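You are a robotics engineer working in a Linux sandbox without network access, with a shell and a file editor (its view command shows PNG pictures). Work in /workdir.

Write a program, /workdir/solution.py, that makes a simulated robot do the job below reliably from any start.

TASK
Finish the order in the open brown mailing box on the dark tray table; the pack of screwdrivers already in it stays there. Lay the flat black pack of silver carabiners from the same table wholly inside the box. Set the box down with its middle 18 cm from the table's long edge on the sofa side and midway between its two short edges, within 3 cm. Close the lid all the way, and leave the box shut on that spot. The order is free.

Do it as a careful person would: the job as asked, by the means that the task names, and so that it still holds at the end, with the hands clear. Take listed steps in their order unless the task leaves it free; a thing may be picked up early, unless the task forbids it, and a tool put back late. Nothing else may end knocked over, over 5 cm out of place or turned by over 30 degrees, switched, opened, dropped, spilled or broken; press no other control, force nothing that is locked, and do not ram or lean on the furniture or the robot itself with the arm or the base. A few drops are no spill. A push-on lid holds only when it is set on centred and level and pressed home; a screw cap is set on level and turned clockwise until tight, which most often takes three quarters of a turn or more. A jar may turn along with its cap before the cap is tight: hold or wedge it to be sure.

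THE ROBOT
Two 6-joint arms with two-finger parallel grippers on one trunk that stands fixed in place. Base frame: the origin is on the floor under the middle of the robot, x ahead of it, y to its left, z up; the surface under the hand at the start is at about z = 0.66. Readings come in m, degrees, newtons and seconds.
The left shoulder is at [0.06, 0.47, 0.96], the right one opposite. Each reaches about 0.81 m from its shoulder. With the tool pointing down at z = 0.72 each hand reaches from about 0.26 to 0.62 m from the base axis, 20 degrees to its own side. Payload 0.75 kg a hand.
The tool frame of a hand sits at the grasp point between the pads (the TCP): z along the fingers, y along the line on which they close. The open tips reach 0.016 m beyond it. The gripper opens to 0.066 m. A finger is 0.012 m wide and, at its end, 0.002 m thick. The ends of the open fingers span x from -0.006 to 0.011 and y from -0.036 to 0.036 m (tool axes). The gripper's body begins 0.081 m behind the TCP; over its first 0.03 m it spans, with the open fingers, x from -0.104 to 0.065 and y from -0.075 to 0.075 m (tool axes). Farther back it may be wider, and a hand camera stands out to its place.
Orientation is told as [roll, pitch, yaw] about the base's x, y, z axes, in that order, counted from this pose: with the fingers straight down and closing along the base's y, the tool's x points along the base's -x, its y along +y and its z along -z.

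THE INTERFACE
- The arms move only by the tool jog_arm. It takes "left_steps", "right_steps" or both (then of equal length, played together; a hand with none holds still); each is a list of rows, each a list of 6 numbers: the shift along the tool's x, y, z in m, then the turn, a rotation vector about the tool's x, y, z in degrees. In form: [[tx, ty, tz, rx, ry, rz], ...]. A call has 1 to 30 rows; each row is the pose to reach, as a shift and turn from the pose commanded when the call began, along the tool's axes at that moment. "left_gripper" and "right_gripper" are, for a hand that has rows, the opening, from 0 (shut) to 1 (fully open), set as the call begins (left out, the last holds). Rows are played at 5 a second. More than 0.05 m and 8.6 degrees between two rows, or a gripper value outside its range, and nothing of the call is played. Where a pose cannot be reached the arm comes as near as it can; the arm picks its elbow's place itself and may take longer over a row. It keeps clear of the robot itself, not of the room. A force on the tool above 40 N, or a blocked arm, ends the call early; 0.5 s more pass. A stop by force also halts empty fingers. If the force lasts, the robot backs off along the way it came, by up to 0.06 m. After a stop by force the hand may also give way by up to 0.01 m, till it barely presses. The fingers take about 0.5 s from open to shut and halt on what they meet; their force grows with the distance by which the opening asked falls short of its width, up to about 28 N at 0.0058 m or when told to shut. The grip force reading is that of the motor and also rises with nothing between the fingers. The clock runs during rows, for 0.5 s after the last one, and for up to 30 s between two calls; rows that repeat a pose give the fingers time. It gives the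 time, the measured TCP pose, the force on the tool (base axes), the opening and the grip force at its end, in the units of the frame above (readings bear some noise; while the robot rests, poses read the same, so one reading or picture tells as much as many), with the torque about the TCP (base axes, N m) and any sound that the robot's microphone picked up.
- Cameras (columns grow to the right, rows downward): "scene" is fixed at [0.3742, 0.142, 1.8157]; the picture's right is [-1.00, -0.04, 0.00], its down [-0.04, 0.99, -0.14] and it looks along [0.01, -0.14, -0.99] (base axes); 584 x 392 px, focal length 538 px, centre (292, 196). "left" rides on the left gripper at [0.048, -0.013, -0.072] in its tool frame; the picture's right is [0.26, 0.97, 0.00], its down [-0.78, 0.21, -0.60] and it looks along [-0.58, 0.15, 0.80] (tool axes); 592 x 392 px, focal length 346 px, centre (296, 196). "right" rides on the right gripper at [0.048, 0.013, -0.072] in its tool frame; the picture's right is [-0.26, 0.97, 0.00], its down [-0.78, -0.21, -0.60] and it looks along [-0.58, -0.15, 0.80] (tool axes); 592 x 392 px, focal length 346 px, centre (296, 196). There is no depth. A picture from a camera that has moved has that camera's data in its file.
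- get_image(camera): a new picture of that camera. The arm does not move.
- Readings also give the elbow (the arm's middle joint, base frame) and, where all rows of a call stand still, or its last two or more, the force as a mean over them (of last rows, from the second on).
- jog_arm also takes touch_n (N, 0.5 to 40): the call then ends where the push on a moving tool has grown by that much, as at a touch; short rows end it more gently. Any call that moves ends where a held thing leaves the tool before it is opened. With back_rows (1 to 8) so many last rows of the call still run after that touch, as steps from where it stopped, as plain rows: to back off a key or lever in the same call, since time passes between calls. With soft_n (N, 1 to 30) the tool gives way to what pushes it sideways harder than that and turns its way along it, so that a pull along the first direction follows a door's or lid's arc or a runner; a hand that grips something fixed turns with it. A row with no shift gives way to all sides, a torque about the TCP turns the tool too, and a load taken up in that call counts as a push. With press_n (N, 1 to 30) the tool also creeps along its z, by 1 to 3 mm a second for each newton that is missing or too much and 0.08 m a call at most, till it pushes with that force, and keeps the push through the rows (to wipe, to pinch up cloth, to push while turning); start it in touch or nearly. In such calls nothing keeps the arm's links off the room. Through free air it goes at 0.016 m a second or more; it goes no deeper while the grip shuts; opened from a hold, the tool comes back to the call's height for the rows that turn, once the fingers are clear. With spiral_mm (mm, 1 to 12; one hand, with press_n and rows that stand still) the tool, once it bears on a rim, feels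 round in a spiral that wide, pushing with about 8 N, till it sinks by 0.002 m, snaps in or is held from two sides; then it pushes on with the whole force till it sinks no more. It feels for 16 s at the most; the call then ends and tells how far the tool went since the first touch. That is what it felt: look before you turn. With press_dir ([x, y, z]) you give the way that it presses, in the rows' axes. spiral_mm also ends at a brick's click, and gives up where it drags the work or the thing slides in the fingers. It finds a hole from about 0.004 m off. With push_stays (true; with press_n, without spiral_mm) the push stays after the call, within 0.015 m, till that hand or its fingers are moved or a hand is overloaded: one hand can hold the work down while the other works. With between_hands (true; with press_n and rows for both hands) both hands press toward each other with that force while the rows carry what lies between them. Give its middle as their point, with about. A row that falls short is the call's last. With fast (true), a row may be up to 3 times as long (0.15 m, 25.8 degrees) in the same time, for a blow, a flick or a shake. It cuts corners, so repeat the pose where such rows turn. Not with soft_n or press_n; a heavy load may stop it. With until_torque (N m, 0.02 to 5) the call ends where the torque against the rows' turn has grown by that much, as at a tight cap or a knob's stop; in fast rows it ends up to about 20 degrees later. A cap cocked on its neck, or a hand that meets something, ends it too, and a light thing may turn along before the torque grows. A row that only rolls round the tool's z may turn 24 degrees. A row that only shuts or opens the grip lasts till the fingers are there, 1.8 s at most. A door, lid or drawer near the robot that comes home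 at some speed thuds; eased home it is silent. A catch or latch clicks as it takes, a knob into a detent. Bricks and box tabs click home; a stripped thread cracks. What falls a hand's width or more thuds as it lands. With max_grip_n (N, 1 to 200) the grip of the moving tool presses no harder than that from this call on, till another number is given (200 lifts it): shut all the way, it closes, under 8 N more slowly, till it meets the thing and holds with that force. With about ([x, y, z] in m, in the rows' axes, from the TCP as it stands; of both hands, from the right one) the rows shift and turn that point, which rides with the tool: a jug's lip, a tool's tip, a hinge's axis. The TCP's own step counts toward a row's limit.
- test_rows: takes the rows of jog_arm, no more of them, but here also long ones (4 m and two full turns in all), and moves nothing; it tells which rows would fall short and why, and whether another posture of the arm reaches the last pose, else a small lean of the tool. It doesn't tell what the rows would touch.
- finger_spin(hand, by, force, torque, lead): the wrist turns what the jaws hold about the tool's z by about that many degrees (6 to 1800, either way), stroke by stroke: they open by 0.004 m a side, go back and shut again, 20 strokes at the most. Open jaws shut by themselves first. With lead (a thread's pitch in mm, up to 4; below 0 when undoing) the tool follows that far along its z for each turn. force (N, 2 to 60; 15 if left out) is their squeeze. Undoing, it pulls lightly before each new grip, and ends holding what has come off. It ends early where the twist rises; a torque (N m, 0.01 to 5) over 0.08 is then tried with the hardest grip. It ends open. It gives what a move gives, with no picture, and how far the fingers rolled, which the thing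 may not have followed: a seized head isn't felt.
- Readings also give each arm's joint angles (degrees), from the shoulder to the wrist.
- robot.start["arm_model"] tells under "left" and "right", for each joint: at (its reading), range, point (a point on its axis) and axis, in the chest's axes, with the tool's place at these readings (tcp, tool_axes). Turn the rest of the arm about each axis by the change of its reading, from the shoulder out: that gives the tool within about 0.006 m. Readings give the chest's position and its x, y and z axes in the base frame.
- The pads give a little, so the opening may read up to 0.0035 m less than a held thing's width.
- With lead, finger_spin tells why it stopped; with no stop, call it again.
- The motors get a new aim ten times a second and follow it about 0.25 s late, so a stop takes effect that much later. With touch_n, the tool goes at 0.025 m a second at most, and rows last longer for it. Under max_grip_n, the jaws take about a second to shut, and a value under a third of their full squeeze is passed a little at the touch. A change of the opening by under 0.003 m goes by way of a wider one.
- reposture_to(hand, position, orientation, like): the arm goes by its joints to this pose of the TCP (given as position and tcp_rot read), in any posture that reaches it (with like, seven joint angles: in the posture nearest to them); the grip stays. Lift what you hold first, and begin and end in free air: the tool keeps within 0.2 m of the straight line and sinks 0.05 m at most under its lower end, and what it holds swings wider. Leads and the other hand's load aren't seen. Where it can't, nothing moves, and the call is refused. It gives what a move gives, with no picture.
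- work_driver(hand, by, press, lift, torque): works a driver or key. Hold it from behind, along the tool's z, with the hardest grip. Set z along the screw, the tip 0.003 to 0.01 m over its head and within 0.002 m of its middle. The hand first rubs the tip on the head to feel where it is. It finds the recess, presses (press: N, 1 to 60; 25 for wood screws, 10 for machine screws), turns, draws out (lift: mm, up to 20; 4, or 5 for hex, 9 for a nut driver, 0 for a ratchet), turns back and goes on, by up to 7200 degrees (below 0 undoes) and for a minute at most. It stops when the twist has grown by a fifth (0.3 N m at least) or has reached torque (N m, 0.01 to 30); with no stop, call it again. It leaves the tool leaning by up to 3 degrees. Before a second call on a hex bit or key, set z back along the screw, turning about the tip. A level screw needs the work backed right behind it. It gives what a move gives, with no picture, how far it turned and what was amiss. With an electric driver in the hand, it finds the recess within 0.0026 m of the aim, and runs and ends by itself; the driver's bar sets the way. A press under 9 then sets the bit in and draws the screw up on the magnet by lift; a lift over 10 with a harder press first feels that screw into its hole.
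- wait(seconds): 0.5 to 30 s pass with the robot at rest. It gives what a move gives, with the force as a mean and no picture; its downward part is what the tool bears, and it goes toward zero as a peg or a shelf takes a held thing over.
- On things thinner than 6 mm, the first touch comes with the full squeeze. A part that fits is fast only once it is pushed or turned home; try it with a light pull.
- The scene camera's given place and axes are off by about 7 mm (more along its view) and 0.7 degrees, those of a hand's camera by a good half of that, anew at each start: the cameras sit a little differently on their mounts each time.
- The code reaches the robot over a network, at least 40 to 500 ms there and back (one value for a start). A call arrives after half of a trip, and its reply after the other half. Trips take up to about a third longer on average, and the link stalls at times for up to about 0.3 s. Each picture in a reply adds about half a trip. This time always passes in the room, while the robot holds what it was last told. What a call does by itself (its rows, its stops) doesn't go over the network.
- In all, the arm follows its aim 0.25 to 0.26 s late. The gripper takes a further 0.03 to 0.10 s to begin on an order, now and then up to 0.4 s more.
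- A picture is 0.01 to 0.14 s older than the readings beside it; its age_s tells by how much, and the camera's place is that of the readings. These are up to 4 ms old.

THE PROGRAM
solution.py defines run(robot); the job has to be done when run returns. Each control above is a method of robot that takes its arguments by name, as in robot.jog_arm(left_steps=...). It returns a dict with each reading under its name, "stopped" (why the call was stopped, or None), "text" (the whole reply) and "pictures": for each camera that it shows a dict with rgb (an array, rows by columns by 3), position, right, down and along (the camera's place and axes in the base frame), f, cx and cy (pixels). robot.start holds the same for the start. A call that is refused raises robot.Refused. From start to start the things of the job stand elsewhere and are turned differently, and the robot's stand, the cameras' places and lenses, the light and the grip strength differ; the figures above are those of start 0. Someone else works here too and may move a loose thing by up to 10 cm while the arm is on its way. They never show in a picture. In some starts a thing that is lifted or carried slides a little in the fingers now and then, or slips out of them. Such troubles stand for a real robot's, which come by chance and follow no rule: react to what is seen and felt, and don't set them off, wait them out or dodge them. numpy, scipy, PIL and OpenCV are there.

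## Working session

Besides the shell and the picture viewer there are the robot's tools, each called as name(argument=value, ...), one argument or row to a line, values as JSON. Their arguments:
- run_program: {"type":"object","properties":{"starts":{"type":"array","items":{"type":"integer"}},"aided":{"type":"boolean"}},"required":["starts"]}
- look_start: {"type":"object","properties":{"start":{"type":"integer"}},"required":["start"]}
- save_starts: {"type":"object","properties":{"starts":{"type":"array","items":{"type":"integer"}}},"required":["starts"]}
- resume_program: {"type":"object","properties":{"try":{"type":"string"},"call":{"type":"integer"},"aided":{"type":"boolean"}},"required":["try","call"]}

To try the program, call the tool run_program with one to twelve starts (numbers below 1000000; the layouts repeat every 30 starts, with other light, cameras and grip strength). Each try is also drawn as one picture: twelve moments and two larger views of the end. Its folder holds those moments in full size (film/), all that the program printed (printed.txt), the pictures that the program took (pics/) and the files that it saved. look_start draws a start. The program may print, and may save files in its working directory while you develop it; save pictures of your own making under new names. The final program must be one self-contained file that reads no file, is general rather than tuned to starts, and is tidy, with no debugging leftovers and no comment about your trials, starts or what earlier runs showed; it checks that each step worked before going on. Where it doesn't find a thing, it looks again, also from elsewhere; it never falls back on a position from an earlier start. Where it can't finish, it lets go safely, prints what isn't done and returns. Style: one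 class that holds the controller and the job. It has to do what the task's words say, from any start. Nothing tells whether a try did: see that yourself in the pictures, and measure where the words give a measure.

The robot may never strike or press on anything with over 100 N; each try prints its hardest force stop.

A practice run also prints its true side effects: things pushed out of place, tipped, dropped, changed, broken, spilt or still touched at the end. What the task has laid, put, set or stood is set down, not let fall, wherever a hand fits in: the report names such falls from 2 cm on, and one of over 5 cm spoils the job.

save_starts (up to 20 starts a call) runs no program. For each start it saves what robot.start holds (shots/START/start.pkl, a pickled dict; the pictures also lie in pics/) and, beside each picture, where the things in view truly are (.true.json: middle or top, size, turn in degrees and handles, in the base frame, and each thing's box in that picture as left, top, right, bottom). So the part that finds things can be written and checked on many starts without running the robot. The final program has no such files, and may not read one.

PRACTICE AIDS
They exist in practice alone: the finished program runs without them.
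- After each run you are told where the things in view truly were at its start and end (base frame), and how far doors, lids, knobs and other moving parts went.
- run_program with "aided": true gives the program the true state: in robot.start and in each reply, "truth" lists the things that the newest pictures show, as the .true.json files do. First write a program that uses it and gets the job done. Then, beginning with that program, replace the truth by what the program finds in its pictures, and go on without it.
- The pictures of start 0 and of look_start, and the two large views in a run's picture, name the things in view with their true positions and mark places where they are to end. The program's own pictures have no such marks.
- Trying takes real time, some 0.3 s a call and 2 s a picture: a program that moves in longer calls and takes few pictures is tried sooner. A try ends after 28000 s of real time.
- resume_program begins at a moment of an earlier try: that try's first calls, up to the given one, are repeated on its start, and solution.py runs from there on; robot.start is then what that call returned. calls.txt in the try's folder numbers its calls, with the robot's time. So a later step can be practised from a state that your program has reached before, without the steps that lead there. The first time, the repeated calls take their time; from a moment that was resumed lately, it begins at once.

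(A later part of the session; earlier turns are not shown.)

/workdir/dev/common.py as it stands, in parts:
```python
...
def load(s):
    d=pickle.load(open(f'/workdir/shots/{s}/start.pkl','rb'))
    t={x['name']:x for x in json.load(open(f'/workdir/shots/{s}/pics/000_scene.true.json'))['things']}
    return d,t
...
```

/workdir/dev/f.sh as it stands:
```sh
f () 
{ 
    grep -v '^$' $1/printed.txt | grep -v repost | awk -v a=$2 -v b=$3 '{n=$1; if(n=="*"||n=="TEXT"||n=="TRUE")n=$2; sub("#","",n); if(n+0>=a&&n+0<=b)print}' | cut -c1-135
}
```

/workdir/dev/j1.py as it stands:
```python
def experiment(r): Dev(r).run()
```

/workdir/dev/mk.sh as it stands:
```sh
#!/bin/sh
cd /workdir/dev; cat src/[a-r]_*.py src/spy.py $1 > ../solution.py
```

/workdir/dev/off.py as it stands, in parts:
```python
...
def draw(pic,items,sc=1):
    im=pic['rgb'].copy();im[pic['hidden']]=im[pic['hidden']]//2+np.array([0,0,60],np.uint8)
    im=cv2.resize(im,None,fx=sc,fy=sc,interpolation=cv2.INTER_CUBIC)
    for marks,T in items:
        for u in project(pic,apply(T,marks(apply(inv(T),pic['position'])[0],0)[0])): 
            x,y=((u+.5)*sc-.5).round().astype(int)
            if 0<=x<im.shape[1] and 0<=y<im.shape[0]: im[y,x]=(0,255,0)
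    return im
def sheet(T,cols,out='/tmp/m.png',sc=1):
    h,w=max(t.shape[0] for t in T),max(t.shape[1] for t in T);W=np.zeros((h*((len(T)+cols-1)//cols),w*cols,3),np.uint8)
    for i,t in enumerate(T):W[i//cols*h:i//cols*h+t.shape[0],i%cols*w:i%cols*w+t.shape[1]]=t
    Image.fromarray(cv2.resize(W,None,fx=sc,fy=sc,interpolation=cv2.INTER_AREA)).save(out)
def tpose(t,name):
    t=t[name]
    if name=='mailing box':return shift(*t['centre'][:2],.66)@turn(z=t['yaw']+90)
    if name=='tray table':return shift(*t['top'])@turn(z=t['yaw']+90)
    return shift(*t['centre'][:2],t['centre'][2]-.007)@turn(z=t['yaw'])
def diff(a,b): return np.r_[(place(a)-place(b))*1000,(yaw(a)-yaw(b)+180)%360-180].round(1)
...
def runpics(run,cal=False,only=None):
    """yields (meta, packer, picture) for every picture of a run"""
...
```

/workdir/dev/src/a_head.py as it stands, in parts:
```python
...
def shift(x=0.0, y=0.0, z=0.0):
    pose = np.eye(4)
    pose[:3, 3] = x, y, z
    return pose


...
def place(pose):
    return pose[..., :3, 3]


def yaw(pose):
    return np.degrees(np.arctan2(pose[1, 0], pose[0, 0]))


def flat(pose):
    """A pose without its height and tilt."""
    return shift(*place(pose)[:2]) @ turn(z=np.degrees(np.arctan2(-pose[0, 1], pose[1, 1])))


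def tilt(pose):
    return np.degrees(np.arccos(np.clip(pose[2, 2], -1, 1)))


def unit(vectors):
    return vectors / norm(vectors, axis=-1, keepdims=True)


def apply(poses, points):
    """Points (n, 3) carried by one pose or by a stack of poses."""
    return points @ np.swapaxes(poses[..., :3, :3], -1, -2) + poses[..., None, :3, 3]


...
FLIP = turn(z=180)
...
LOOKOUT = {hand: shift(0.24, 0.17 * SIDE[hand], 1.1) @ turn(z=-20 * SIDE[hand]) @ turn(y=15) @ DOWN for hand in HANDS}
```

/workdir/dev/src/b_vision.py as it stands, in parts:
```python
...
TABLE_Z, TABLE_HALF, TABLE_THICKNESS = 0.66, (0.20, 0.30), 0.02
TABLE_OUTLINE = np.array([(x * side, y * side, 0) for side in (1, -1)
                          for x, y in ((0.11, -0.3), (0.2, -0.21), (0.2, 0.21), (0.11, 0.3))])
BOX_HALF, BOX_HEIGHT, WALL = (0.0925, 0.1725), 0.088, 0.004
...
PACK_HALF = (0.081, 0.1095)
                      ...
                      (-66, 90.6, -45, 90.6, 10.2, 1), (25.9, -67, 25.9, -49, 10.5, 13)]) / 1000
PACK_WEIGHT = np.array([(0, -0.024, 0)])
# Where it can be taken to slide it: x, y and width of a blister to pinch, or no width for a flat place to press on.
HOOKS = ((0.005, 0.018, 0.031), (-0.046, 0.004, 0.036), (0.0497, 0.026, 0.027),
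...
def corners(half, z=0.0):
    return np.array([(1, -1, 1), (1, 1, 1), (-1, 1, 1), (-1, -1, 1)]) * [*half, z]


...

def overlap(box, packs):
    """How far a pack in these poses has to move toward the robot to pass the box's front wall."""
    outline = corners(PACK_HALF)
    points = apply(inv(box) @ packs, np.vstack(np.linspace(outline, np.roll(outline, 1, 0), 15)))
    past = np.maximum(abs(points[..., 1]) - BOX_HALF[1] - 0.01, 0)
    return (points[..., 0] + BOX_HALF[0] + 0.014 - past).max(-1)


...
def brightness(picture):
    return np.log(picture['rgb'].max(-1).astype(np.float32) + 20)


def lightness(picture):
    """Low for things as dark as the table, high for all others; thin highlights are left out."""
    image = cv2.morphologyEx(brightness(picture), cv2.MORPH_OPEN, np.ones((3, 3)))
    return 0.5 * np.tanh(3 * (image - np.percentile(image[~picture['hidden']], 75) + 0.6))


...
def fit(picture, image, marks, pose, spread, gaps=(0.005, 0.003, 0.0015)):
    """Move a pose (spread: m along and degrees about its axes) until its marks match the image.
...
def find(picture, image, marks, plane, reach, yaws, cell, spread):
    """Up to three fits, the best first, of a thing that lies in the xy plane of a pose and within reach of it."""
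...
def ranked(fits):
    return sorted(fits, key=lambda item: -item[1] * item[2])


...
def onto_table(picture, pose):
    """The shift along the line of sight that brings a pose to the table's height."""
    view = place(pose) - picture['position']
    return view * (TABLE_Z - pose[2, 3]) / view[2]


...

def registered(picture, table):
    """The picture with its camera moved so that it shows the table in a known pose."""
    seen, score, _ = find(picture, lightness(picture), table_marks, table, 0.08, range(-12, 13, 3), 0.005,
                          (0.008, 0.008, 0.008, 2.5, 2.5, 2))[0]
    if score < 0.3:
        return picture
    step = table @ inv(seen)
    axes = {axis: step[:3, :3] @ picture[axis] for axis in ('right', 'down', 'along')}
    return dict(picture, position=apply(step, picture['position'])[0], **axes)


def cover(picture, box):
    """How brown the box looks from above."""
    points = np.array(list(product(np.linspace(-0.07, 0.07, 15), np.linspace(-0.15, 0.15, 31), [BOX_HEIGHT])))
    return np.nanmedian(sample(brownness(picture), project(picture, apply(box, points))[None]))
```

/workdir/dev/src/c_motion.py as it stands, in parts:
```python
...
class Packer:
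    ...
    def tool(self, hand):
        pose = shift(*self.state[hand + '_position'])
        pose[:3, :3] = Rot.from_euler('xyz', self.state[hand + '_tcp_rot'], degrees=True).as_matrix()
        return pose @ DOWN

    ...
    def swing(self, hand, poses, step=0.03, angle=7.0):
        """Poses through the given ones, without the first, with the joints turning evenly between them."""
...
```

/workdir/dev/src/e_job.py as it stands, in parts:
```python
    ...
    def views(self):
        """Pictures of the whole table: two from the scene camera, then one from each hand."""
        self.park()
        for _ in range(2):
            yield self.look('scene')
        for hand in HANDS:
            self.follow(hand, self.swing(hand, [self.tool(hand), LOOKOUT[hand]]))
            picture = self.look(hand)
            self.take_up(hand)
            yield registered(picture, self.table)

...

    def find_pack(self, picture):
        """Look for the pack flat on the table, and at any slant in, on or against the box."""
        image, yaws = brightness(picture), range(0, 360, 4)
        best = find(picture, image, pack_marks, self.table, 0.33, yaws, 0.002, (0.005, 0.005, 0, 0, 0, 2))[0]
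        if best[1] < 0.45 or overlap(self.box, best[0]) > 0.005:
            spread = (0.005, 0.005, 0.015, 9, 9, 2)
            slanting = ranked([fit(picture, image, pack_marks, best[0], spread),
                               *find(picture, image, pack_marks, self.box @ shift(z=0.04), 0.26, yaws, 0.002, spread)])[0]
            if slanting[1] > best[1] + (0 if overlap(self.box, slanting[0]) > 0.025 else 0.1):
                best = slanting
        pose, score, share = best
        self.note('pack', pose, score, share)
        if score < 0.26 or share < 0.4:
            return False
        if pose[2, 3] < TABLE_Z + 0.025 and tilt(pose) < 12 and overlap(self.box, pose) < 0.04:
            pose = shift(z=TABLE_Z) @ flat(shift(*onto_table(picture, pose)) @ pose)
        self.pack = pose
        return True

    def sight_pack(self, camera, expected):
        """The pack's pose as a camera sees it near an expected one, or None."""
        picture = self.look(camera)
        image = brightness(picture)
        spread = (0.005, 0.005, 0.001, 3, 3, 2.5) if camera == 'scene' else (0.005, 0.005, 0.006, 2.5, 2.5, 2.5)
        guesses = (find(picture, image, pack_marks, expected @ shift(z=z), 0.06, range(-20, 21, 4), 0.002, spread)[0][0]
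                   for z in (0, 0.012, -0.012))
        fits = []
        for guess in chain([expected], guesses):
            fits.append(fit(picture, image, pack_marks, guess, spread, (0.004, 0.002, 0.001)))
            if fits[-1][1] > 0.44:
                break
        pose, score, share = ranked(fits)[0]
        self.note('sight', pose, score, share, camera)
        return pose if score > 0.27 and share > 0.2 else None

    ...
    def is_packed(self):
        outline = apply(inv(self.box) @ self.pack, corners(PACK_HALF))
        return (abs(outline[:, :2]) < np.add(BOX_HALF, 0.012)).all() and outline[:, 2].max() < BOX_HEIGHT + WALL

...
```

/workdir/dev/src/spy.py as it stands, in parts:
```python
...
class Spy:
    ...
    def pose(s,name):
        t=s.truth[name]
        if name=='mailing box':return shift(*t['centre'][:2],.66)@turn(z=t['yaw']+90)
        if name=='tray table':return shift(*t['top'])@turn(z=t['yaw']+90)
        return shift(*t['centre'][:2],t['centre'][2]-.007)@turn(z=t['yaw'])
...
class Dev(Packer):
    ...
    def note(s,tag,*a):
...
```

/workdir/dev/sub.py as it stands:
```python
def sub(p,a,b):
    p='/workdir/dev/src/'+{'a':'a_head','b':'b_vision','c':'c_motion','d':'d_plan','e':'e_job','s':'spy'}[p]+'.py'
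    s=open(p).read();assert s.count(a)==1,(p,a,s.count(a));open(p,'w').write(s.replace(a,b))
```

View /tmp/m.png

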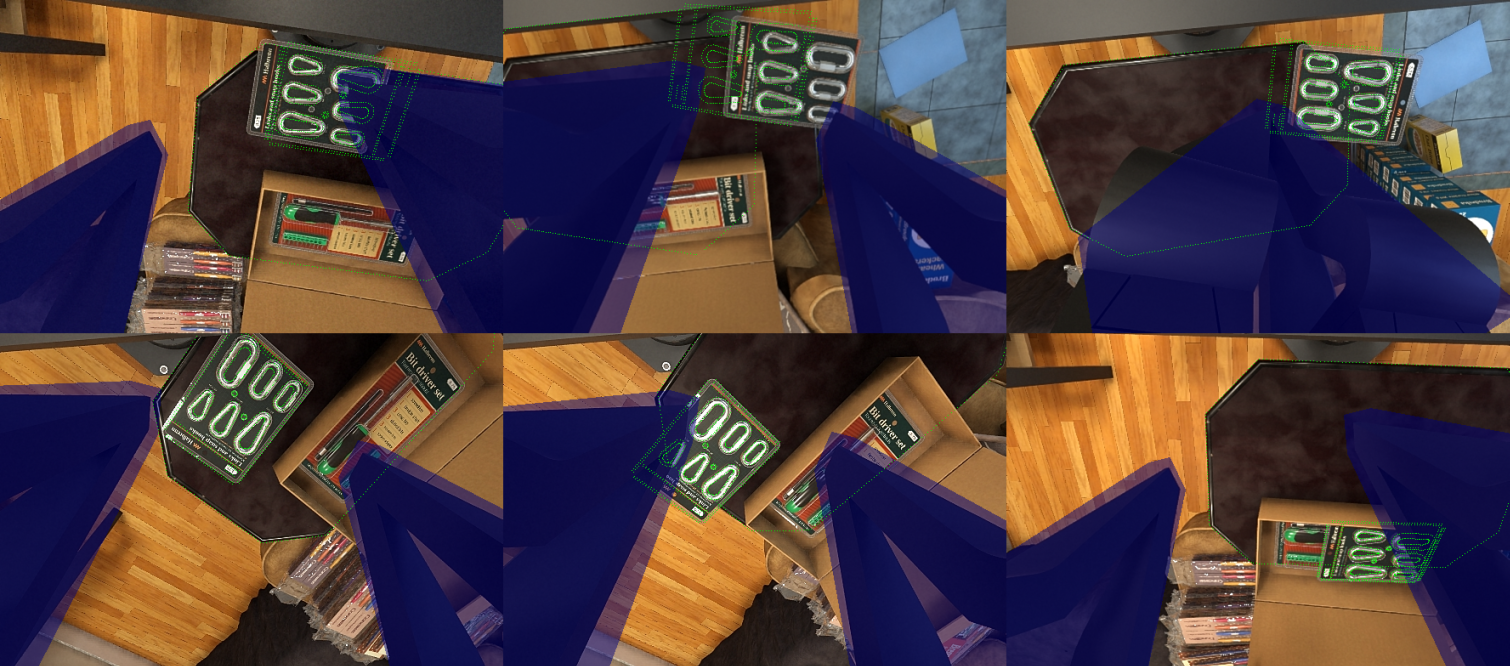

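```bash
cd /workdir/dev; cat > /tmp/ed.py <<'EOF'
import sys; sys.path.insert(0,'/workdir/dev')
from sub import sub
s=open('src/b_vision.py').read()
a=s.index('def registered');b=s.index('def cover')
s=s[:a]+'''def registered(picture, table):
    """The picture with its camera turned so that it shows the table in a known pose."""
    eye = picture['position']
    for seen, score, _ in find(picture, lightness(picture), table_marks, table, 0.08, range(-9, 10, 3), 0.005,
                               (0.008, 0.008, 0.008, 2.5, 2.5, 2)):
        step = Rot.align_vectors(*(unit(apply(pose, TABLE_OUTLINE) - eye) for pose in (table, seen)))[0]
        if score > 0.3 and np.degrees(step.magnitude()) < 9:
            return dict(picture, **{axis: step.apply(picture[axis]) for axis in ('right', 'down', 'along')})
    return picture


'''+s[b:]
open('src/b_vision.py','w').write(s)
sub('e','''self.swing(hand, [self.tool(hand), LOOKOUT[hand]]))''','''self.swing(hand, [self.tool(hand), LOOKOUT[hand]]), **{hand + '_gripper': 1})''')
sub('e','''        if best[1] < 0.45 or overlap(self.box, best[0]) > 0.005:''','''        if best[1] * best[2] < 0.4 or overlap(self.box, best[0]) > 0.005:''')
sub('e','''ranked([fit(picture, image, pack_marks, best[0], spread),''','''ranked([*(fit(picture, image, pack_marks, pose, spread) for pose in (best[0], best[0] @ TWIN)),''')
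sub('e','''score < 0.26 or share < 0.4''','''score < 0.23 or share < 0.4''')
sub('e','''        if pose[2, 3] < TABLE_Z + 0.025 and tilt(pose) < 12 and overlap(self.box, pose) < 0.04:''','''        if tilt(pose) < 16 and overlap(self.box, pose) < 0.04:''')
sub('b','''PACK_WEIGHT = np.array([(0, -0.024, 0)])
''','''# Its centre of mass, and the pose, end for end, in which it looks much the same.
PACK_WEIGHT, TWIN = np.array([(0, -0.024, 0)]), shift(y=-0.04) @ FLIP
''')
EOF
python3 /tmp/ed.py; cat > /tmp/t.py <<'EOF'
import sys; sys.path.insert(0,'/workdir/dev')
from off import *
from multiprocessing import Pool
def job(a):
    d,n=a
    for m,b,p in runpics('/workdir/runs/032_start'+d,only=[n-1]):
        q=registered(p,m['table']);b.box=m['box'];b.table=m['table'];o=[];b.note=lambda t,*a:o.append(a)
        ok=b.find_pack(q)
        return d,n,m['cam'][0],ok,round(o[0][1],2),round(o[0][2],2),diff(b.pack,tpose(m['truth'],'carabiner pack')) if ok else ''
for r in Pool(8).map(job,[(d,n) for d,ns in (('113',[13,33,46,70,73]),('106',[13,34,37,82,95,98,113,139]),('41',[13,16,35,38,56,92,111,126,150,207]),('114',[13,34,60])) for n in ns]):print(*r)
EOF
python3 /tmp/t.py
```

```text
113 13 r True 0.59 0.68 [ 10.6 -25.6   0.    0.9]
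113 33 r True 0.61 0.68 [ 10.4 -24.2   0.    1. ]
113 46 r True 0.58 0.57 [ 12.3 -16.4   0.    1.1]
113 70 r False 0.19 0.8 
113 73 l True 0.5 0.93 [38.5 -0.5  0.   1.4]
106 13 r True 0.55 0.91 [ 1.1 14.   0.  -2.1]
106 34 r False 0.17 0.87 
106 37 l True 0.49 0.89 [  3.1 -14.6   0.   -0.2]
106 82 l True 0.52 0.9 [10.9  8.   0.  -1.3]
106 95 r False 0.11 1.0 
106 98 l True 0.49 0.92 [24.2 12.3  0.  -1.2]
106 113 l True 0.57 0.89 [2.6 3.9 0.  0.2]
106 139 r True 0.46 0.98 [ 7.5 11.5  4.  -3.5]
41 13 r False 0.19 0.53 
41 16 l True 0.56 0.97 [-5.  10.   0.  -1.9]
41 35 r False 0.37 0.26 
41 38 l True 0.58 0.53 [-6.7  7.3  0.  -1.2]
41 56 l True 0.53 0.82 [-23.4   4.6   0.   -1. ]
41 92 l True 0.62 0.8 [10.   6.3  0.   3.1]
41 111 l True 0.64 0.55 [11.9  3.1  0.   3.5]
41 126 l True 0.64 0.66 [10.7  3.6  0.   3. ]
41 150 l True 0.65 0.78 [12.3 11.1  0.   3.4]
41 207 r False 0.19 0.34 
114 13 r True 0.65 0.89 [ 1.6 -5.6  0.  -0.9]
114 34 r True 0.54 0.98 [ 2.7  0.3  0.  -0.7]
114 60 r True 0.57 0.59 [15.2 -1.4 -7.4 -0.6]
```

```bash
cd /workdir/dev; nproc; cat > r1.py <<'EOF'
from off import *
from multiprocessing import Pool
def job(d):
    R=[]
    for m,b,p in runpics(d,only=lambda m:m['cam']=='scene' and any(t=='pack' for t,_ in m.get('fits',[]))):
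        old=[a for t,a in m['fits'] if t=='pack'][0]
        b.box=m['box'];b.table=m['table'];o=[];b.note=lambda t,*a:o.append(a)
        ok=b.find_pack(p)
        R.append((d[-12:],m['n'],ok,round(old[1],2),round(o[0][1],2),round(o[0][2],2),diff(o[0][0],old[0]),round(tilt(o[0][0]))))
    return R
R=sum(Pool(8).map(job,sorted(glob.glob('/workdir/runs/02[3-7]_*')+glob.glob('/workdir/runs/031_*'))),[])
print(len(R))
for r in R:
    if not r[2] or abs(r[6]).max()>4:print(*r)
EOF
time python3 r1.py
```

```text
2
Still running in the background as job /tmp/bash_jobs.1000/26f5db07e0e4 (pid 8312).
```

```bash
cat /tmp/bash_jobs.1000/26f5db07e0e4/std*
```

```text
real	12m10.119s
user	19m37.445s
sys	3m54.378s
2
249
/025_start41 9 True 0.67 0.45 1.0 [13.5 -7.  47.2  0.2] 0
/026_start31 52 False 0.13 0.13 1.0 [0. 0. 0. 0.] 14
/026_start31 53 False 0.13 0.13 1.0 [0. 0. 0. 0.] 14
/026_start37 39 True 0.55 0.66 0.72 [-1.3  5.4 49.3  0.8] 12
/027_start41 9 True 0.67 0.45 1.0 [13.8 -7.2 48.3  0.2] 0
```

```bash
cd /workdir/dev; export OMP_NUM_THREADS=1; cat > /tmp/t.py <<'EOF'
import sys; sys.path.insert(0,'/workdir/dev')
from off import *
T=[]
for d,n in (('025_start41',9),('026_start37',39)):
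  for m,b,p in runpics('/workdir/runs/'+d,only=[n]):
    old=m['fits'][0][1];print(place(old[0]),old[1:],m['mount']['scene'],place(m['table']))
    im=brightness(p)
    F=find(p,im,pack_marks,m['table'],.33,range(0,360,4),.002,(0.005, 0.005, 0, 0, 0, 2))
    for f in F:print(place(f[0]),yaw(f[0]),f[1:],overlap(m['box'],f[0]))
    b.box=m['box'];b.table=m['table'];o=[];b.note=lambda t,*a:o.append(a);b.find_pack(p);print(place(o[0][0]),o[0][1:],place(b.pack))
    T.append(draw(p,[(pack_marks,o[0][0])]))
sheet(T,2)
EOF
python3 /tmp/t.py
```

```text
[0.266 0.167 0.613] (np.float64(0.6714451766059861), np.float64(1.0)) [-0.012  0.004 -0.017] [0.247 0.32  0.66 ]
[0.28 0.16 0.66] -131.65906219089538 (np.float64(0.44688081649809563), np.float64(1.0)) -0.01175566016397203
[0.252 0.19  0.66 ] 48.62686703920703 (np.float64(0.39784958266479725), np.float64(1.0)) -0.0068186966179932095
[0.302 0.166 0.66 ] -115.52670844674816 (np.float64(0.16991023321755788), np.float64(1.0)) 0.019238652015688328
[0.28 0.16 0.66] (np.float64(0.44688081649809563), np.float64(1.0)) [0.28 0.16 0.66]
[ 0.293 -0.33   0.66 ] (np.float64(0.5475537447118948), np.float64(0.7284069097888676)) [ 0.006  0.    -0.   ] [ 0.407 -0.071  0.66 ]
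[ 0.293 -0.33   0.66 ] -169.86601584889596 (np.float64(0.5475537447118948), np.float64(0.7284069097888676)) -0.05747201201771977
[ 0.289 -0.288  0.66 ] 12.677633836094792 (np.float64(0.32782821469643403), np.float64(0.7888675623800384)) -0.05514038596214475
[ 0.275 -0.325  0.66 ] 176.28279019838268 (np.float64(0.20949521931734952), np.float64(0.6756238003838771)) -0.049927661604909954
[ 0.291 -0.324  0.709] (np.float64(0.6606228316671521), np.float64(0.7207293666026872)) [ 0.292 -0.331  0.66 ]
```

```bash
cd /workdir/dev; export OMP_NUM_THREADS=1; cat > /tmp/ed.py <<'EOF'
import sys; sys.path.insert(0,'/workdir/dev')
from sub import sub
s=open('src/e_job.py').read()
a=s.index('    def find_pack');b=s.index('    def sight_pack')
s=s[:a]+'''    def find_pack(self, picture):
        """Look for the pack flat on the table, and at any slant in, on or against the box."""
        image, yaws, spread = brightness(picture), range(0, 360, 4), (0.005, 0.005, 0.015, 9, 9, 2)
        fits = find(picture, image, pack_marks, self.table, 0.33, yaws, 0.002, (0.005, 0.005, 0, 0, 0, 2))
        fits += [fit(picture, image, pack_marks, fits[0][0] @ step, spread) for step in (np.eye(4), TWIN)]
        pose, score, share = ranked(fits)[0]
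        if score < 0.45 or intrusion(self.box, pose) > -0.01:
            fits += find(picture, image, pack_marks, self.box @ shift(z=0.04), 0.26, yaws, 0.002, spread)
            pose, score, share = ranked(fits)[0]
        self.note('pack', pose, score, share)
        if score < 0.23 or share < 0.4:
            return False
        lying = shift(z=TABLE_Z) @ flat(shift(*onto_table(picture, pose)) @ pose)
        self.pack = lying if intrusion(self.box, lying) < (0.025 if tilt(pose) < 18 else -0.025) else pose
        return True

'''+s[b:]
open('src/e_job.py','w').write(s)
sub('b','''def overlap(box, packs):
    """How far a pack in these poses has to move toward the robot to pass the box's front wall."""
    outline = corners(PACK_HALF)
    points = apply(inv(box) @ packs, np.vstack(np.linspace(outline, np.roll(outline, 1, 0), 15)))
''','''def pack_edge(packs):
    outline = corners(PACK_HALF)
    return apply(packs, np.vstack(np.linspace(outline, np.roll(outline, 1, 0), 15)))


def intrusion(box, pack):
    """How far the pack reaches into the box's footprint."""
    return (BOX_HALF - abs(pack_edge(inv(box) @ pack)[:, :2])).min(1).max()


def overlap(box, packs):
    """How far a pack in these poses has to move toward the robot to pass the box's front wall."""
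    points = pack_edge(inv(box) @ packs)
''')
EOF
python3 /tmp/ed.py; cat > r1.py <<'EOF'
from off import *
from multiprocessing import Pool
cv2.setNumThreads(1)
def job(d):
    R=[]
    for m,b,p in runpics(d,only=lambda m:m['cam']=='scene' and any(t=='pack' for t,_ in m.get('fits',[]))):
        old=[a for t,a in m['fits'] if t=='pack'][0]
        b.box=m['box'];b.table=m['table'];o=[];b.note=lambda t,*a:o.append(a)
        P=old[0]
        if P[2,3]<.685 and tilt(P)<12 and overlap(b.box,P)<.04:P=shift(z=TABLE_Z) @ flat(shift(*onto_table(p, P)) @ P)
        b.pack=P;was=b.is_packed()
        ok=b.find_pack(p)
        R.append((d[-12:],m['n'],ok,round(old[1],2),round(o[0][1],2),round(o[0][2],2),diff(b.pack,P),round(tilt(o[0][0])),was,b.is_packed(),round(apply(inv(b.box)@b.pack,corners(PACK_HALF))[:,2].max(),3),(abs(apply(inv(b.box)@b.pack,corners(PACK_HALF))[:,:2]).max(0)-BOX_HALF).round(3)))
    return R
R=sum(Pool(2).map(job,sorted(glob.glob('/workdir/runs/02[3-7]_*')+glob.glob('/workdir/runs/031_*')),1),[])
pickle.dump(R,open('/tmp/R.pkl','wb'))
print(len(R))
for r in R:
    if not r[2] or abs(r[6][:3]).max()>4 or abs(r[6][3])>2 or r[8]!=r[9]:print(*r)
print('flat tilts',sorted(r[7] for r in R if not r[9])[-12:])
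print('tops',sorted(float(r[10]) for r in R if r[9])[-12:]);print(np.sort([r[11] for r in R if r[9]],0)[-8:].T)
EOF
time python3 r1.py
```

```text
Still running in the background as job /tmp/bash_jobs.1000/5dbe8f9c6f94 (pid 8545).
```

```bash
cat /tmp/bash_jobs.1000/5dbe8f9c6f94/std*
```

```text
real	12m44.625s
user	20m54.045s
sys	3m55.984s
249
/026_start31 52 False 0.13 0.13 1.0 [0. 0. 0. 0.] 14 False False 0.046 [ 0.024 -0.026]
/026_start31 53 False 0.13 0.13 1.0 [0. 0. 0. 0.] 14 False False 0.046 [ 0.024 -0.026]
flat tilts [9, 9, 9, 10, 10, 11, 11, 12, 14, 14, 15, 28]
tops [0.063, 0.064, 0.064, 0.066, 0.067, 0.07, 0.071, 0.074, 0.079, 0.079, 0.079, 0.08]
[[-0.005 -0.005 -0.004 -0.001  0.    -0.    -0.     0.003]
 [-0.002 -0.002 -0.002 -0.002 -0.001 -0.001  0.003  0.009]]
```

```bash
cd /workdir/dev; python3 -c "
import pickle
R=[r for r in pickle.load(open('/tmp/R.pkl','rb')) if r[9]]
for r in sorted(R,key=lambda r:-r[11].max())[:5]:print(*r)
print(sorted(float(r[10]) for r in R))"
```

```text
/024_start18 65 True 0.59 0.59 1.0 [0. 0. 0. 0.] 11 True True 0.079 [0.003 0.009]
/024_start24 58 True 0.6 0.6 1.0 [0. 0. 0. 0.] 12 True True 0.044 [-0.008  0.003]
/025_start18 89 True 0.58 0.58 1.0 [0. 0. 0. 0.] 13 True True 0.079 [-0.    -0.004]
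/026_start40 68 True 0.62 0.62 1.0 [0. 0. 0. 0.] 6 True True 0.044 [ 0.    -0.022]
/027_start41 128 True 0.65 0.65 1.0 [0. 0. 0. 0.] 3 True True -0.009 [-0.    -0.042]
[-0.009, 0.028, 0.034, 0.036, 0.039, 0.039, 0.04, 0.04, 0.041, 0.043, 0.044, 0.044, 0.044, 0.044, 0.046, 0.046, 0.047, 0.047, 0.047, 0.048, 0.048, 0.049, 0.049, 0.049, 0.05, 0.05, 0.051, 0.051, 0.054, 0.054, 0.054, 0.054, 0.055, 0.056, 0.056, 0.057, 0.057, 0.058, 0.058, 0.058, 0.06, 0.06, 0.062, 0.063, 0.063, 0.063, 0.064, 0.064, 0.066, 0.067, 0.07, 0.071, 0.074, 0.079, 0.079, 0.079, 0.08]
```

```bash
cd /workdir/dev; cat > /tmp/ed.py <<'EOF'
import sys; sys.path.insert(0,'/workdir/dev')
from sub import sub
sub('e','''    def is_packed(self):
''','''    def is_packed(self):
        """Whether the pack is within the box, allowing for the camera's errors, but less so if it stands steeply."""
''')
sub('e','''        return (abs(outline[:, :2]) < np.add(BOX_HALF, 0.012)).all() and outline[:, 2].max() < BOX_HEIGHT + WALL
''','''        leeway = (0.013, 0.025, 0.018) if tilt(self.pack) < 17 else (0.01, 0.015, WALL)
        return (abs(outline) < np.add((*BOX_HALF, BOX_HEIGHT), leeway)).all()
''')
EOF
python3 /tmp/ed.py; ./mk.sh j1.py
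```

```text
(no output)
```

run_program(
  starts=[117,118,119,120,121,122,123,124,125,126,127,131],
)

```text
start 117: the program ran to its end; ended at 299 s after 104 calls; force stops 0; side effects: none; picture: runs/033_start117/film.png
truly, at the start (base frame, m): carabiner pack middle [0.34, -0.13, 0.667], turned 0.0 degrees; mailing box middle [0.529, -0.033, 0.704], turned -90.0 degrees; mailing box lid middle [0.639, -0.033, 0.855], turned to 100.0 degrees (shut 0.0, open 100.0); screwdriver pack middle [0.527, -0.033, 0.678], turned 0.0 degrees
truly, at the end (base frame, m): carabiner pack middle [0.467, -0.116, 0.699], turned -3.0 degrees; mailing box middle [0.47, -0.056, 0.704], turned -93.0 degrees; mailing box lid middle [0.455, -0.055, 0.748], turned to -0.0 degrees (shut 0.0, open 100.0)
truly, parts that move: mailing box lid turns from 0 (shut) to 100 (open) degrees: 100 at the start, -0 to 100 on the way, -0 at the end

start 118: the program ran to its end; ended at 246 s after 82 calls; force stops 0; side effects: none; picture: runs/033_start118/film.png
truly, at the start (base frame, m): carabiner pack middle [0.291, -0.02, 0.667], turned -14.0 degrees; mailing box middle [0.543, 0.039, 0.704], turned -90.0 degrees; tray table top [0.407, 0.05, 0.66], turned -90.0 degrees; mailing box lid middle [0.653, 0.039, 0.855], turned to 100.0 degrees (shut 0.0, open 100.0); screwdriver pack middle [0.541, 0.039, 0.678], turned 0.0 degrees
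truly, at the end (base frame, m): carabiner pack middle [0.423, -0.021, 0.699], turned 2.0 degrees; mailing box middle [0.424, 0.039, 0.704], turned -88.0 degrees; mailing box lid middle [0.409, 0.039, 0.748], turned to -0.0 degrees (shut 0.0, open 100.0)
truly, parts that move: mailing box lid turns from 0 (shut) to 100 (open) degrees: 100 at the start, -0 to 100 on the way, -0 at the end

start 119: the program ran to its end; ended at 235 s after 80 calls; force stops 0; side effects: none; picture: runs/033_start119/film.png
truly, at the start (base frame, m): carabiner pack middle [0.294, -0.043, 0.667], turned 137.0 degrees; mailing box middle [0.541, -0.045, 0.704], turned -90.0 degrees; tray table top [0.407, -0.05, 0.66], turned -90.0 degrees; mailing box lid middle [0.651, -0.045, 0.855], turned to 100.0 degrees (shut 0.0, open 100.0); screwdriver pack middle [0.539, -0.045, 0.678], turned 0.0 degrees
truly, at the end (base frame, m): mailing box middle [0.426, -0.037, 0.704], turned -87.0 degrees; mailing box lid middle [0.411, -0.038, 0.748], turned to -0.0 degrees (shut 0.0, open 100.0)
truly, parts that move: mailing box lid turns from 0 (shut) to 100 (open) degrees: 100 at the start, -0 to 100 on the way, -0 at the end

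start 120: the program ran to its end; ended at 254 s after 91 calls; force stops 0; side effects: none; picture: runs/033_start120/film.png
truly, at the start (base frame, m): carabiner pack middle [0.283, -0.104, 0.667], turned -92.0 degrees; mailing box middle [0.51, 0.017, 0.704], turned -90.0 degrees; tray table top [0.407, 0.0, 0.66], turned -90.0 degrees; mailing box lid middle [0.62, 0.017, 0.855], turned to 100.0 degrees (shut 0.0, open 100.0); screwdriver pack middle [0.508, 0.017, 0.678], turned 0.0 degrees
truly, at the end (base frame, m): mailing box middle [0.428, 0.0, 0.704], turned -86.0 degrees; mailing box lid middle [0.413, -0.001, 0.748], turned to -0.0 degrees (shut 0.0, open 100.0)
truly, parts that move: mailing box lid turns from 0 (shut) to 100 (open) degrees: 100 at the start, -0 to 100 on the way, -0 at the end

start 121: the program ran to its end; ended at 337 s after 108 calls; force stops 0; side effects: none; picture: runs/033_start121/film.png
truly, at the start (base frame, m): carabiner pack middle [0.299, -0.149, 0.667], turned -176.0 degrees; mailing box middle [0.496, 0.016, 0.704], turned -90.0 degrees; tray table top [0.407, 0.0, 0.66], turned -90.0 degrees; mailing box lid middle [0.606, 0.016, 0.855], turned to 100.0 degrees (shut 0.0, open 100.0); screwdriver pack middle [0.494, 0.016, 0.678], turned 0.0 degrees
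truly, at the end (base frame, m): mailing box middle [0.432, -0.008, 0.704], turned -93.0 degrees; mailing box lid middle [0.417, -0.007, 0.748], turned to -0.0 degrees (shut 0.0, open 100.0)
truly, parts that move: mailing box lid turns from 0 (shut) to 100 (open) degrees: 100 at the start, -0 to 100 on the way, -0 at the end

start 122: the program ran to its end; ended at 221 s after 80 calls; force stops 0; side effects: none; picture: runs/033_start122/film.png
truly, at the start (base frame, m): carabiner pack middle [0.265, -0.057, 0.667], turned 4.0 degrees; mailing box middle [0.477, 0.056, 0.704], turned -90.0 degrees; mailing box lid middle [0.587, 0.056, 0.855], turned to 100.0 degrees (shut 0.0, open 100.0); screwdriver pack middle [0.475, 0.056, 0.678], turned 0.0 degrees
truly, at the end (base frame, m): carabiner pack middle [0.428, -0.005, 0.699], turned 0.0 degrees; mailing box middle [0.424, 0.055, 0.704], turned -90.0 degrees; mailing box lid middle [0.409, 0.055, 0.748], turned to -0.0 degrees (shut 0.0, open 100.0)
truly, parts that move: mailing box lid turns from 0 (shut) to 100 (open) degrees: 100 at the start, -0 to 100 on the way, -0 at the end

start 123: the program ran to its end; ended at 284 s after 102 calls; force stops 0; side effects: none; picture: runs/033_start123/film.png
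truly, at the start (base frame, m): carabiner pack middle [0.295, -0.072, 0.667], turned -14.0 degrees; mailing box middle [0.53, 0.03, 0.704], turned -90.0 degrees; tray table top [0.407, 0.05, 0.66], turned -90.0 degrees; mailing box lid middle [0.64, 0.03, 0.855], turned to 100.0 degrees (shut 0.0, open 100.0); screwdriver pack middle [0.528, 0.03, 0.678], turned 0.0 degrees
truly, at the end (base frame, m): carabiner pack middle [0.414, -0.011, 0.699], turned 0.0 degrees; mailing box middle [0.414, 0.049, 0.704], turned -90.0 degrees; mailing box lid middle [0.4, 0.049, 0.748], turned to -0.0 degrees (shut 0.0, open 100.0)
truly, parts that move: mailing box lid turns from 0 (shut) to 100 (open) degrees: 100 at the start, -0 to 100 on the way, -0 at the end

start 124: the program ran to its end; ended at 280 s after 92 calls; force stops 0; side effects: none; picture: runs/033_start124/film.png
truly, at the start (base frame, m): carabiner pack middle [0.285, 0.056, 0.667], turned -12.0 degrees; mailing box middle [0.493, -0.004, 0.704], turned -90.0 degrees; tray table top [0.407, 0.0, 0.66], turned -90.0 degrees; mailing box lid middle [0.603, -0.004, 0.855], turned to 100.0 degrees (shut 0.0, open 100.0); screwdriver pack middle [0.491, -0.004, 0.678], turned 0.0 degrees
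truly, at the end (base frame, m): carabiner pack middle [0.428, -0.063, 0.699], turned 0.0 degrees; mailing box middle [0.43, -0.005, 0.704], turned -90.0 degrees; tray table top [0.407, 0.0, 0.66], turned -90.0 degrees; mailing box lid middle [0.415, -0.005, 0.748], turned to -0.0 degrees (shut 0.0, open 100.0)
truly, parts that move: mailing box lid turns from 0 (shut) to 100 (open) degrees: 100 at the start, -0 to 100 on the way, -0 at the end

start 125: the program ran to its end; ended at 351 s after 125 calls; force stops 0; side effects: none; picture: runs/033_start125/film.png
truly, at the start (base frame, m): carabiner pack middle [0.344, -0.142, 0.667], turned 14.0 degrees; mailing box middle [0.568, -0.054, 0.704], turned -90.0 degrees; tray table top [0.457, -0.05, 0.66], turned -90.0 degrees; mailing box lid middle [0.678, -0.054, 0.855], turned to 100.0 degrees (shut 0.0, open 100.0)
truly, at the end (base frame, m): carabiner pack middle [0.474, -0.112, 0.699], turned 5.0 degrees; mailing box middle [0.474, -0.052, 0.704], turned -85.0 degrees; tray table top [0.457, -0.05, 0.66], turned -90.0 degrees; mailing box lid middle [0.459, -0.053, 0.748], turned to -0.0 degrees (shut 0.0, open 100.0)
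truly, parts that move: mailing box lid turns from 0 (shut) to 100 (open) degrees: 100 at the start, -0 to 100 on the way, -0 at the end

start 126: the program ran to its end; ended at 333 s after 118 calls; force stops 0; side effects: none; picture: runs/033_start126/film.png
truly, at the start (base frame, m): carabiner pack middle [0.268, 0.012, 0.667], turned 172.0 degrees; mailing box middle [0.474, 0.019, 0.704], turned -90.0 degrees; mailing box lid middle [0.584, 0.019, 0.855], turned to 100.0 degrees (shut 0.0, open 100.0); screwdriver pack middle [0.472, 0.019, 0.678], turned 0.0 degrees
truly, at the end (base frame, m): mailing box middle [0.431, -0.011, 0.704], turned -93.0 degrees; mailing box lid middle [0.416, -0.01, 0.748], turned to -0.0 degrees (shut 0.0, open 100.0)
truly, parts that move: mailing box lid turns from 0 (shut) to 100 (open) degrees: 100 at the start, -0 to 100 on the way, -0 at the end

start 127: the program ran to its end; ended at 259 s after 87 calls; force stops 0; side effects: none; picture: runs/033_start127/film.png
truly, at the start (base frame, m): carabiner pack middle [0.288, -0.07, 0.667], turned 167.0 degrees; mailing box middle [0.514, -0.033, 0.704], turned -90.0 degrees; tray table top [0.407, -0.05, 0.66], turned -90.0 degrees; mailing box lid middle [0.624, -0.033, 0.855], turned to 100.0 degrees (shut 0.0, open 100.0)
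truly, at the end (base frame, m): mailing box middle [0.424, -0.05, 0.704], turned -92.0 degrees; mailing box lid middle [0.409, -0.049, 0.748], turned to -0.0 degrees (shut 0.0, open 100.0)
truly, parts that move: mailing box lid turns from 0 (shut) to 100 (open) degrees: 100 at the start, -0 to 100 on the way, -0 at the end

start 131: the program ran to its end; ended at 383 s after 145 calls; force stops 0; side effects: none; picture: runs/033_start131/film.png
truly, at the start (base frame, m): carabiner pack middle [0.276, 0.166, 0.667], turned -132.0 degrees; mailing box middle [0.325, 0.407, 0.704], turned -45.0 degrees; tray table top [0.252, 0.323, 0.66], turned -45.0 degrees; mailing box lid middle [0.403, 0.485, 0.855], turned to 100.0 degrees (shut 0.0, open 100.0); screwdriver pack middle [0.324, 0.406, 0.678], turned 45.0 degrees
truly, at the end (base frame, m): carabiner pack middle [0.3, 0.292, 0.699], turned -136.0 degrees; mailing box middle [0.261, 0.337, 0.704], turned -45.0 degrees; mailing box lid middle [0.251, 0.326, 0.748], turned to -0.0 degrees (shut 0.0, open 100.0); blue-cord bungee jar middle [0.376, -0.862, 0.907], turned -45.0 degrees; strapped blue-cord bungee bundle middle [0.376, -0.862, 0.894], turned 43.0 degrees
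truly, parts that move: mailing box lid turns from 0 (shut) to 100 (open) degrees: 100 at the start, -0 to 100 on the way, -0 at the end
```

```bash
cd /workdir/dev; python3 s.py 033
```

```text
117 drag9:l3 o8 lay28:l o21 a a a Xr-54 Yl-13 Yr+17 lid p95 p89 | b0.60 p0.63 s0.42
118 drag9:l1 o11 lay28:l o35 a a Xl-122 lid p95 p93 | b0.46 p0.56 s0.48
119 drag9:r1 o8 lay26:r o5 a Xr-114 lid p93 p90 | b0.79 p0.39 s0.46
120 drag9:r1 o8 lay27:r o8 a Xl-81 Yl-23 lid p97 p91 | b0.77 p0.42 s0.48
121 drag9:r1 o20 drag27:r1 o12 lay42:r o8 a a Xl-74 Yl-14 lid p95 p92 | b0.66 p0.40 s0.39
122 drag9:l2 o5 lay29:l o18 a Xl-49 lid p95 p92 | b0.60 p0.60 s0.52
123 drag9:l1 o6 lay29:l o6 a a Xl-106 Yr+24 Xl-15 lid p96 p92 | b0.76 p0.51 s0.49
124 drag9:l1 o9 lay24:l o16 a a Xr-67 Xr-13 lid p94 p89 | b0.79 p0.57 s0.53
125 drag9:l4 drag23:l3 o8 lay40:l Yr+100 lay51:l o6 a a Xl-97 Yr-102 Xr-15 lid p98 !120 thud p92 | b0.59 p0.62 s0.47
126 drag9:r5 o13 drag28:r2 o13 lay45:r o12 a Xl-48 Yl-16 Yr+17 lid p97 p90 | b0.69 p0.56 s0.43
127 drag9:r1 o7 lay25:r o5 a Xr-93 Yl-17 lid p95 p93 | b0.69 p0.60 s0.46
131 drag9:l2 o9 lay24:l Yl-120 lay35:l Xl+20 lay46:l o11 a a Xl-30 Yl-16 Xl+15 lid !118 thud p92 p93 Yl+140 Xl-84 | b0.28 p0.55 s0.54
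```

```bash
cd /workdir/runs; . ../dev/f.sh; f 033_start131 60 145 | grep -v '^  #' | cut -c1-80; f 033_start131 104 124 | grep '^  #'
```

```text
* 66 sight [0.431 0.312 0.860 y-146 t41] 0.536 0.795 scene 
* 66 aim [0.002 0.022 0.000 y5 t0] [0.006 -0.023 0.000 y-5 t0] 
* 68 sight [0.449 0.301 0.849 y-152 t40] 0.539 0.792 scene 
* 68 aim [-0.001 0.000 0.000 y-1 t0] [0.005 -0.021 0.000 y-5 t0] 
* 76 box [0.425 0.327 0.660 y44 t0] 0.698 1.000 
* 77 pack [0.458 0.285 0.671 y-137 t7] 0.631 1.000 
* 77 error [-0.0301 -0.0151] 
* 77 shove 0.003 left 0 -0.030 
* 80 box [0.426 0.328 0.660 y43 t0] 0.495 0.522 
* 86 box [0.391 0.295 0.660 y45 t0] 0.714 1.000 
* 86 error [ 0.0161 -0.0163] 
* 86 shove 1.568 left 1 -0.016 
* 89 box [0.393 0.296 0.660 y46 t0] 0.470 0.225 
* 95 box [0.404 0.284 0.660 y45 t0] 0.630 1.000 
* 95 error [0.0151 0.0006] 
* 95 shove 0.004 left 0 0.015 
* 98 box [0.403 0.284 0.660 y45 t0] 0.565 0.858 
* 104 box [0.413 0.291 0.660 y44 t0] 0.637 1.000 
* 104 error [0.0035 0.0023] 
* 105 box [0.413 0.291 0.660 y44 t0] 0.638 1.000 
* 105 lid 0.552 left 
* 108 box [0.413 0.291 0.660 y44 t0] 0.637 1.000 
* 114 box [0.407 0.291 0.660 y44 t0] 0.709 1.000 
  TEXT 118 ['heard: thud']
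* 119 press 0.092 
* 124 press 0.093 
* 127 box [0.410 0.288 0.660 y44 t0] 0.758 1.000 
* 127 error [-0.077   0.1404] 
* 127 shove 0.493 left 1 0.140 
* 130 box [0.409 0.288 0.660 y44 t0] 0.923 0.437 
* 136 box [0.316 0.395 0.660 y42 t0] 0.819 0.908 
* 136 error [-0.0838 -0.0046] 
* 136 shove 0.027 left 0 -0.084 
* 139 box [0.317 0.395 0.660 y42 t0] 0.884 0.649 
* 145 box [0.254 0.332 0.660 y45 t0] 0.898 0.736 
* 145 error [ 0.0051 -0.0004] 
  #107 t284 left to [0.44  0.494 0.989] err mm [-0.5 -2.4  0.2] 0.9 deg F [1.4, -0.1, 5.3] op 0.0 
  #109 t287 left to [0.44  0.494 0.909] err mm [ 0.6 -3.9  0.3] 1.0 deg F [1.2, -0.4, 6.5] op 0.0 
  #110 t292 left to [0.331 0.388 0.894] err mm [-0.5 -3.5  1. ] 1.0 deg F [11.3, -3.7, -3.0] op 0.0 
  #111 t294 left to [0.33  0.386 0.955] err mm [-1.  -2.8  0.5] 0.5 deg F [1.8, -1.0, -9.8] op 0.0 
  #112 t297 left to [0.24 0.5  1.1 ] err mm [-0.3 -3.5  1.8] 1.5 deg F [0.5, 1.0, -8.5] op 0.0 
  #116 t304 left to [0.458 0.343 0.814] err mm [-1.2 -1.4 -0.2] 0.8 deg F [2.9, -0.9, 6.3] op 0.0 
  #117 t307 left to [0.458 0.343 0.789] err mm [ 0.1 -2.7 -1.4] 0.5 deg F [2.5, -0.1, 5.5] op 0.0 
  #119 t313 left to [0.458 0.343 0.814] err mm [-1.2 -2.7 -4.4] 1.1 deg F [-1.2, -0.2, -8.6] op 0.0 
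  #121 t316 left to [0.355 0.241 0.814] err mm [-1.  -1.7 -3.2] 1.2 deg F [11.0, -8.1, -6.4] op 0.0 
  #122 t322 left to [0.355 0.241 0.761] err mm [-1.2 -3.4  7.3] 0.8 deg F [-6.3, 5.8, 32.3] op 0.0 
  #124 t328 left to [0.355 0.241 0.814] err mm [-1.6 -1.6 -5.5] 0.9 deg F [-0.7, -1.0, -10.2] op 0.0 
```

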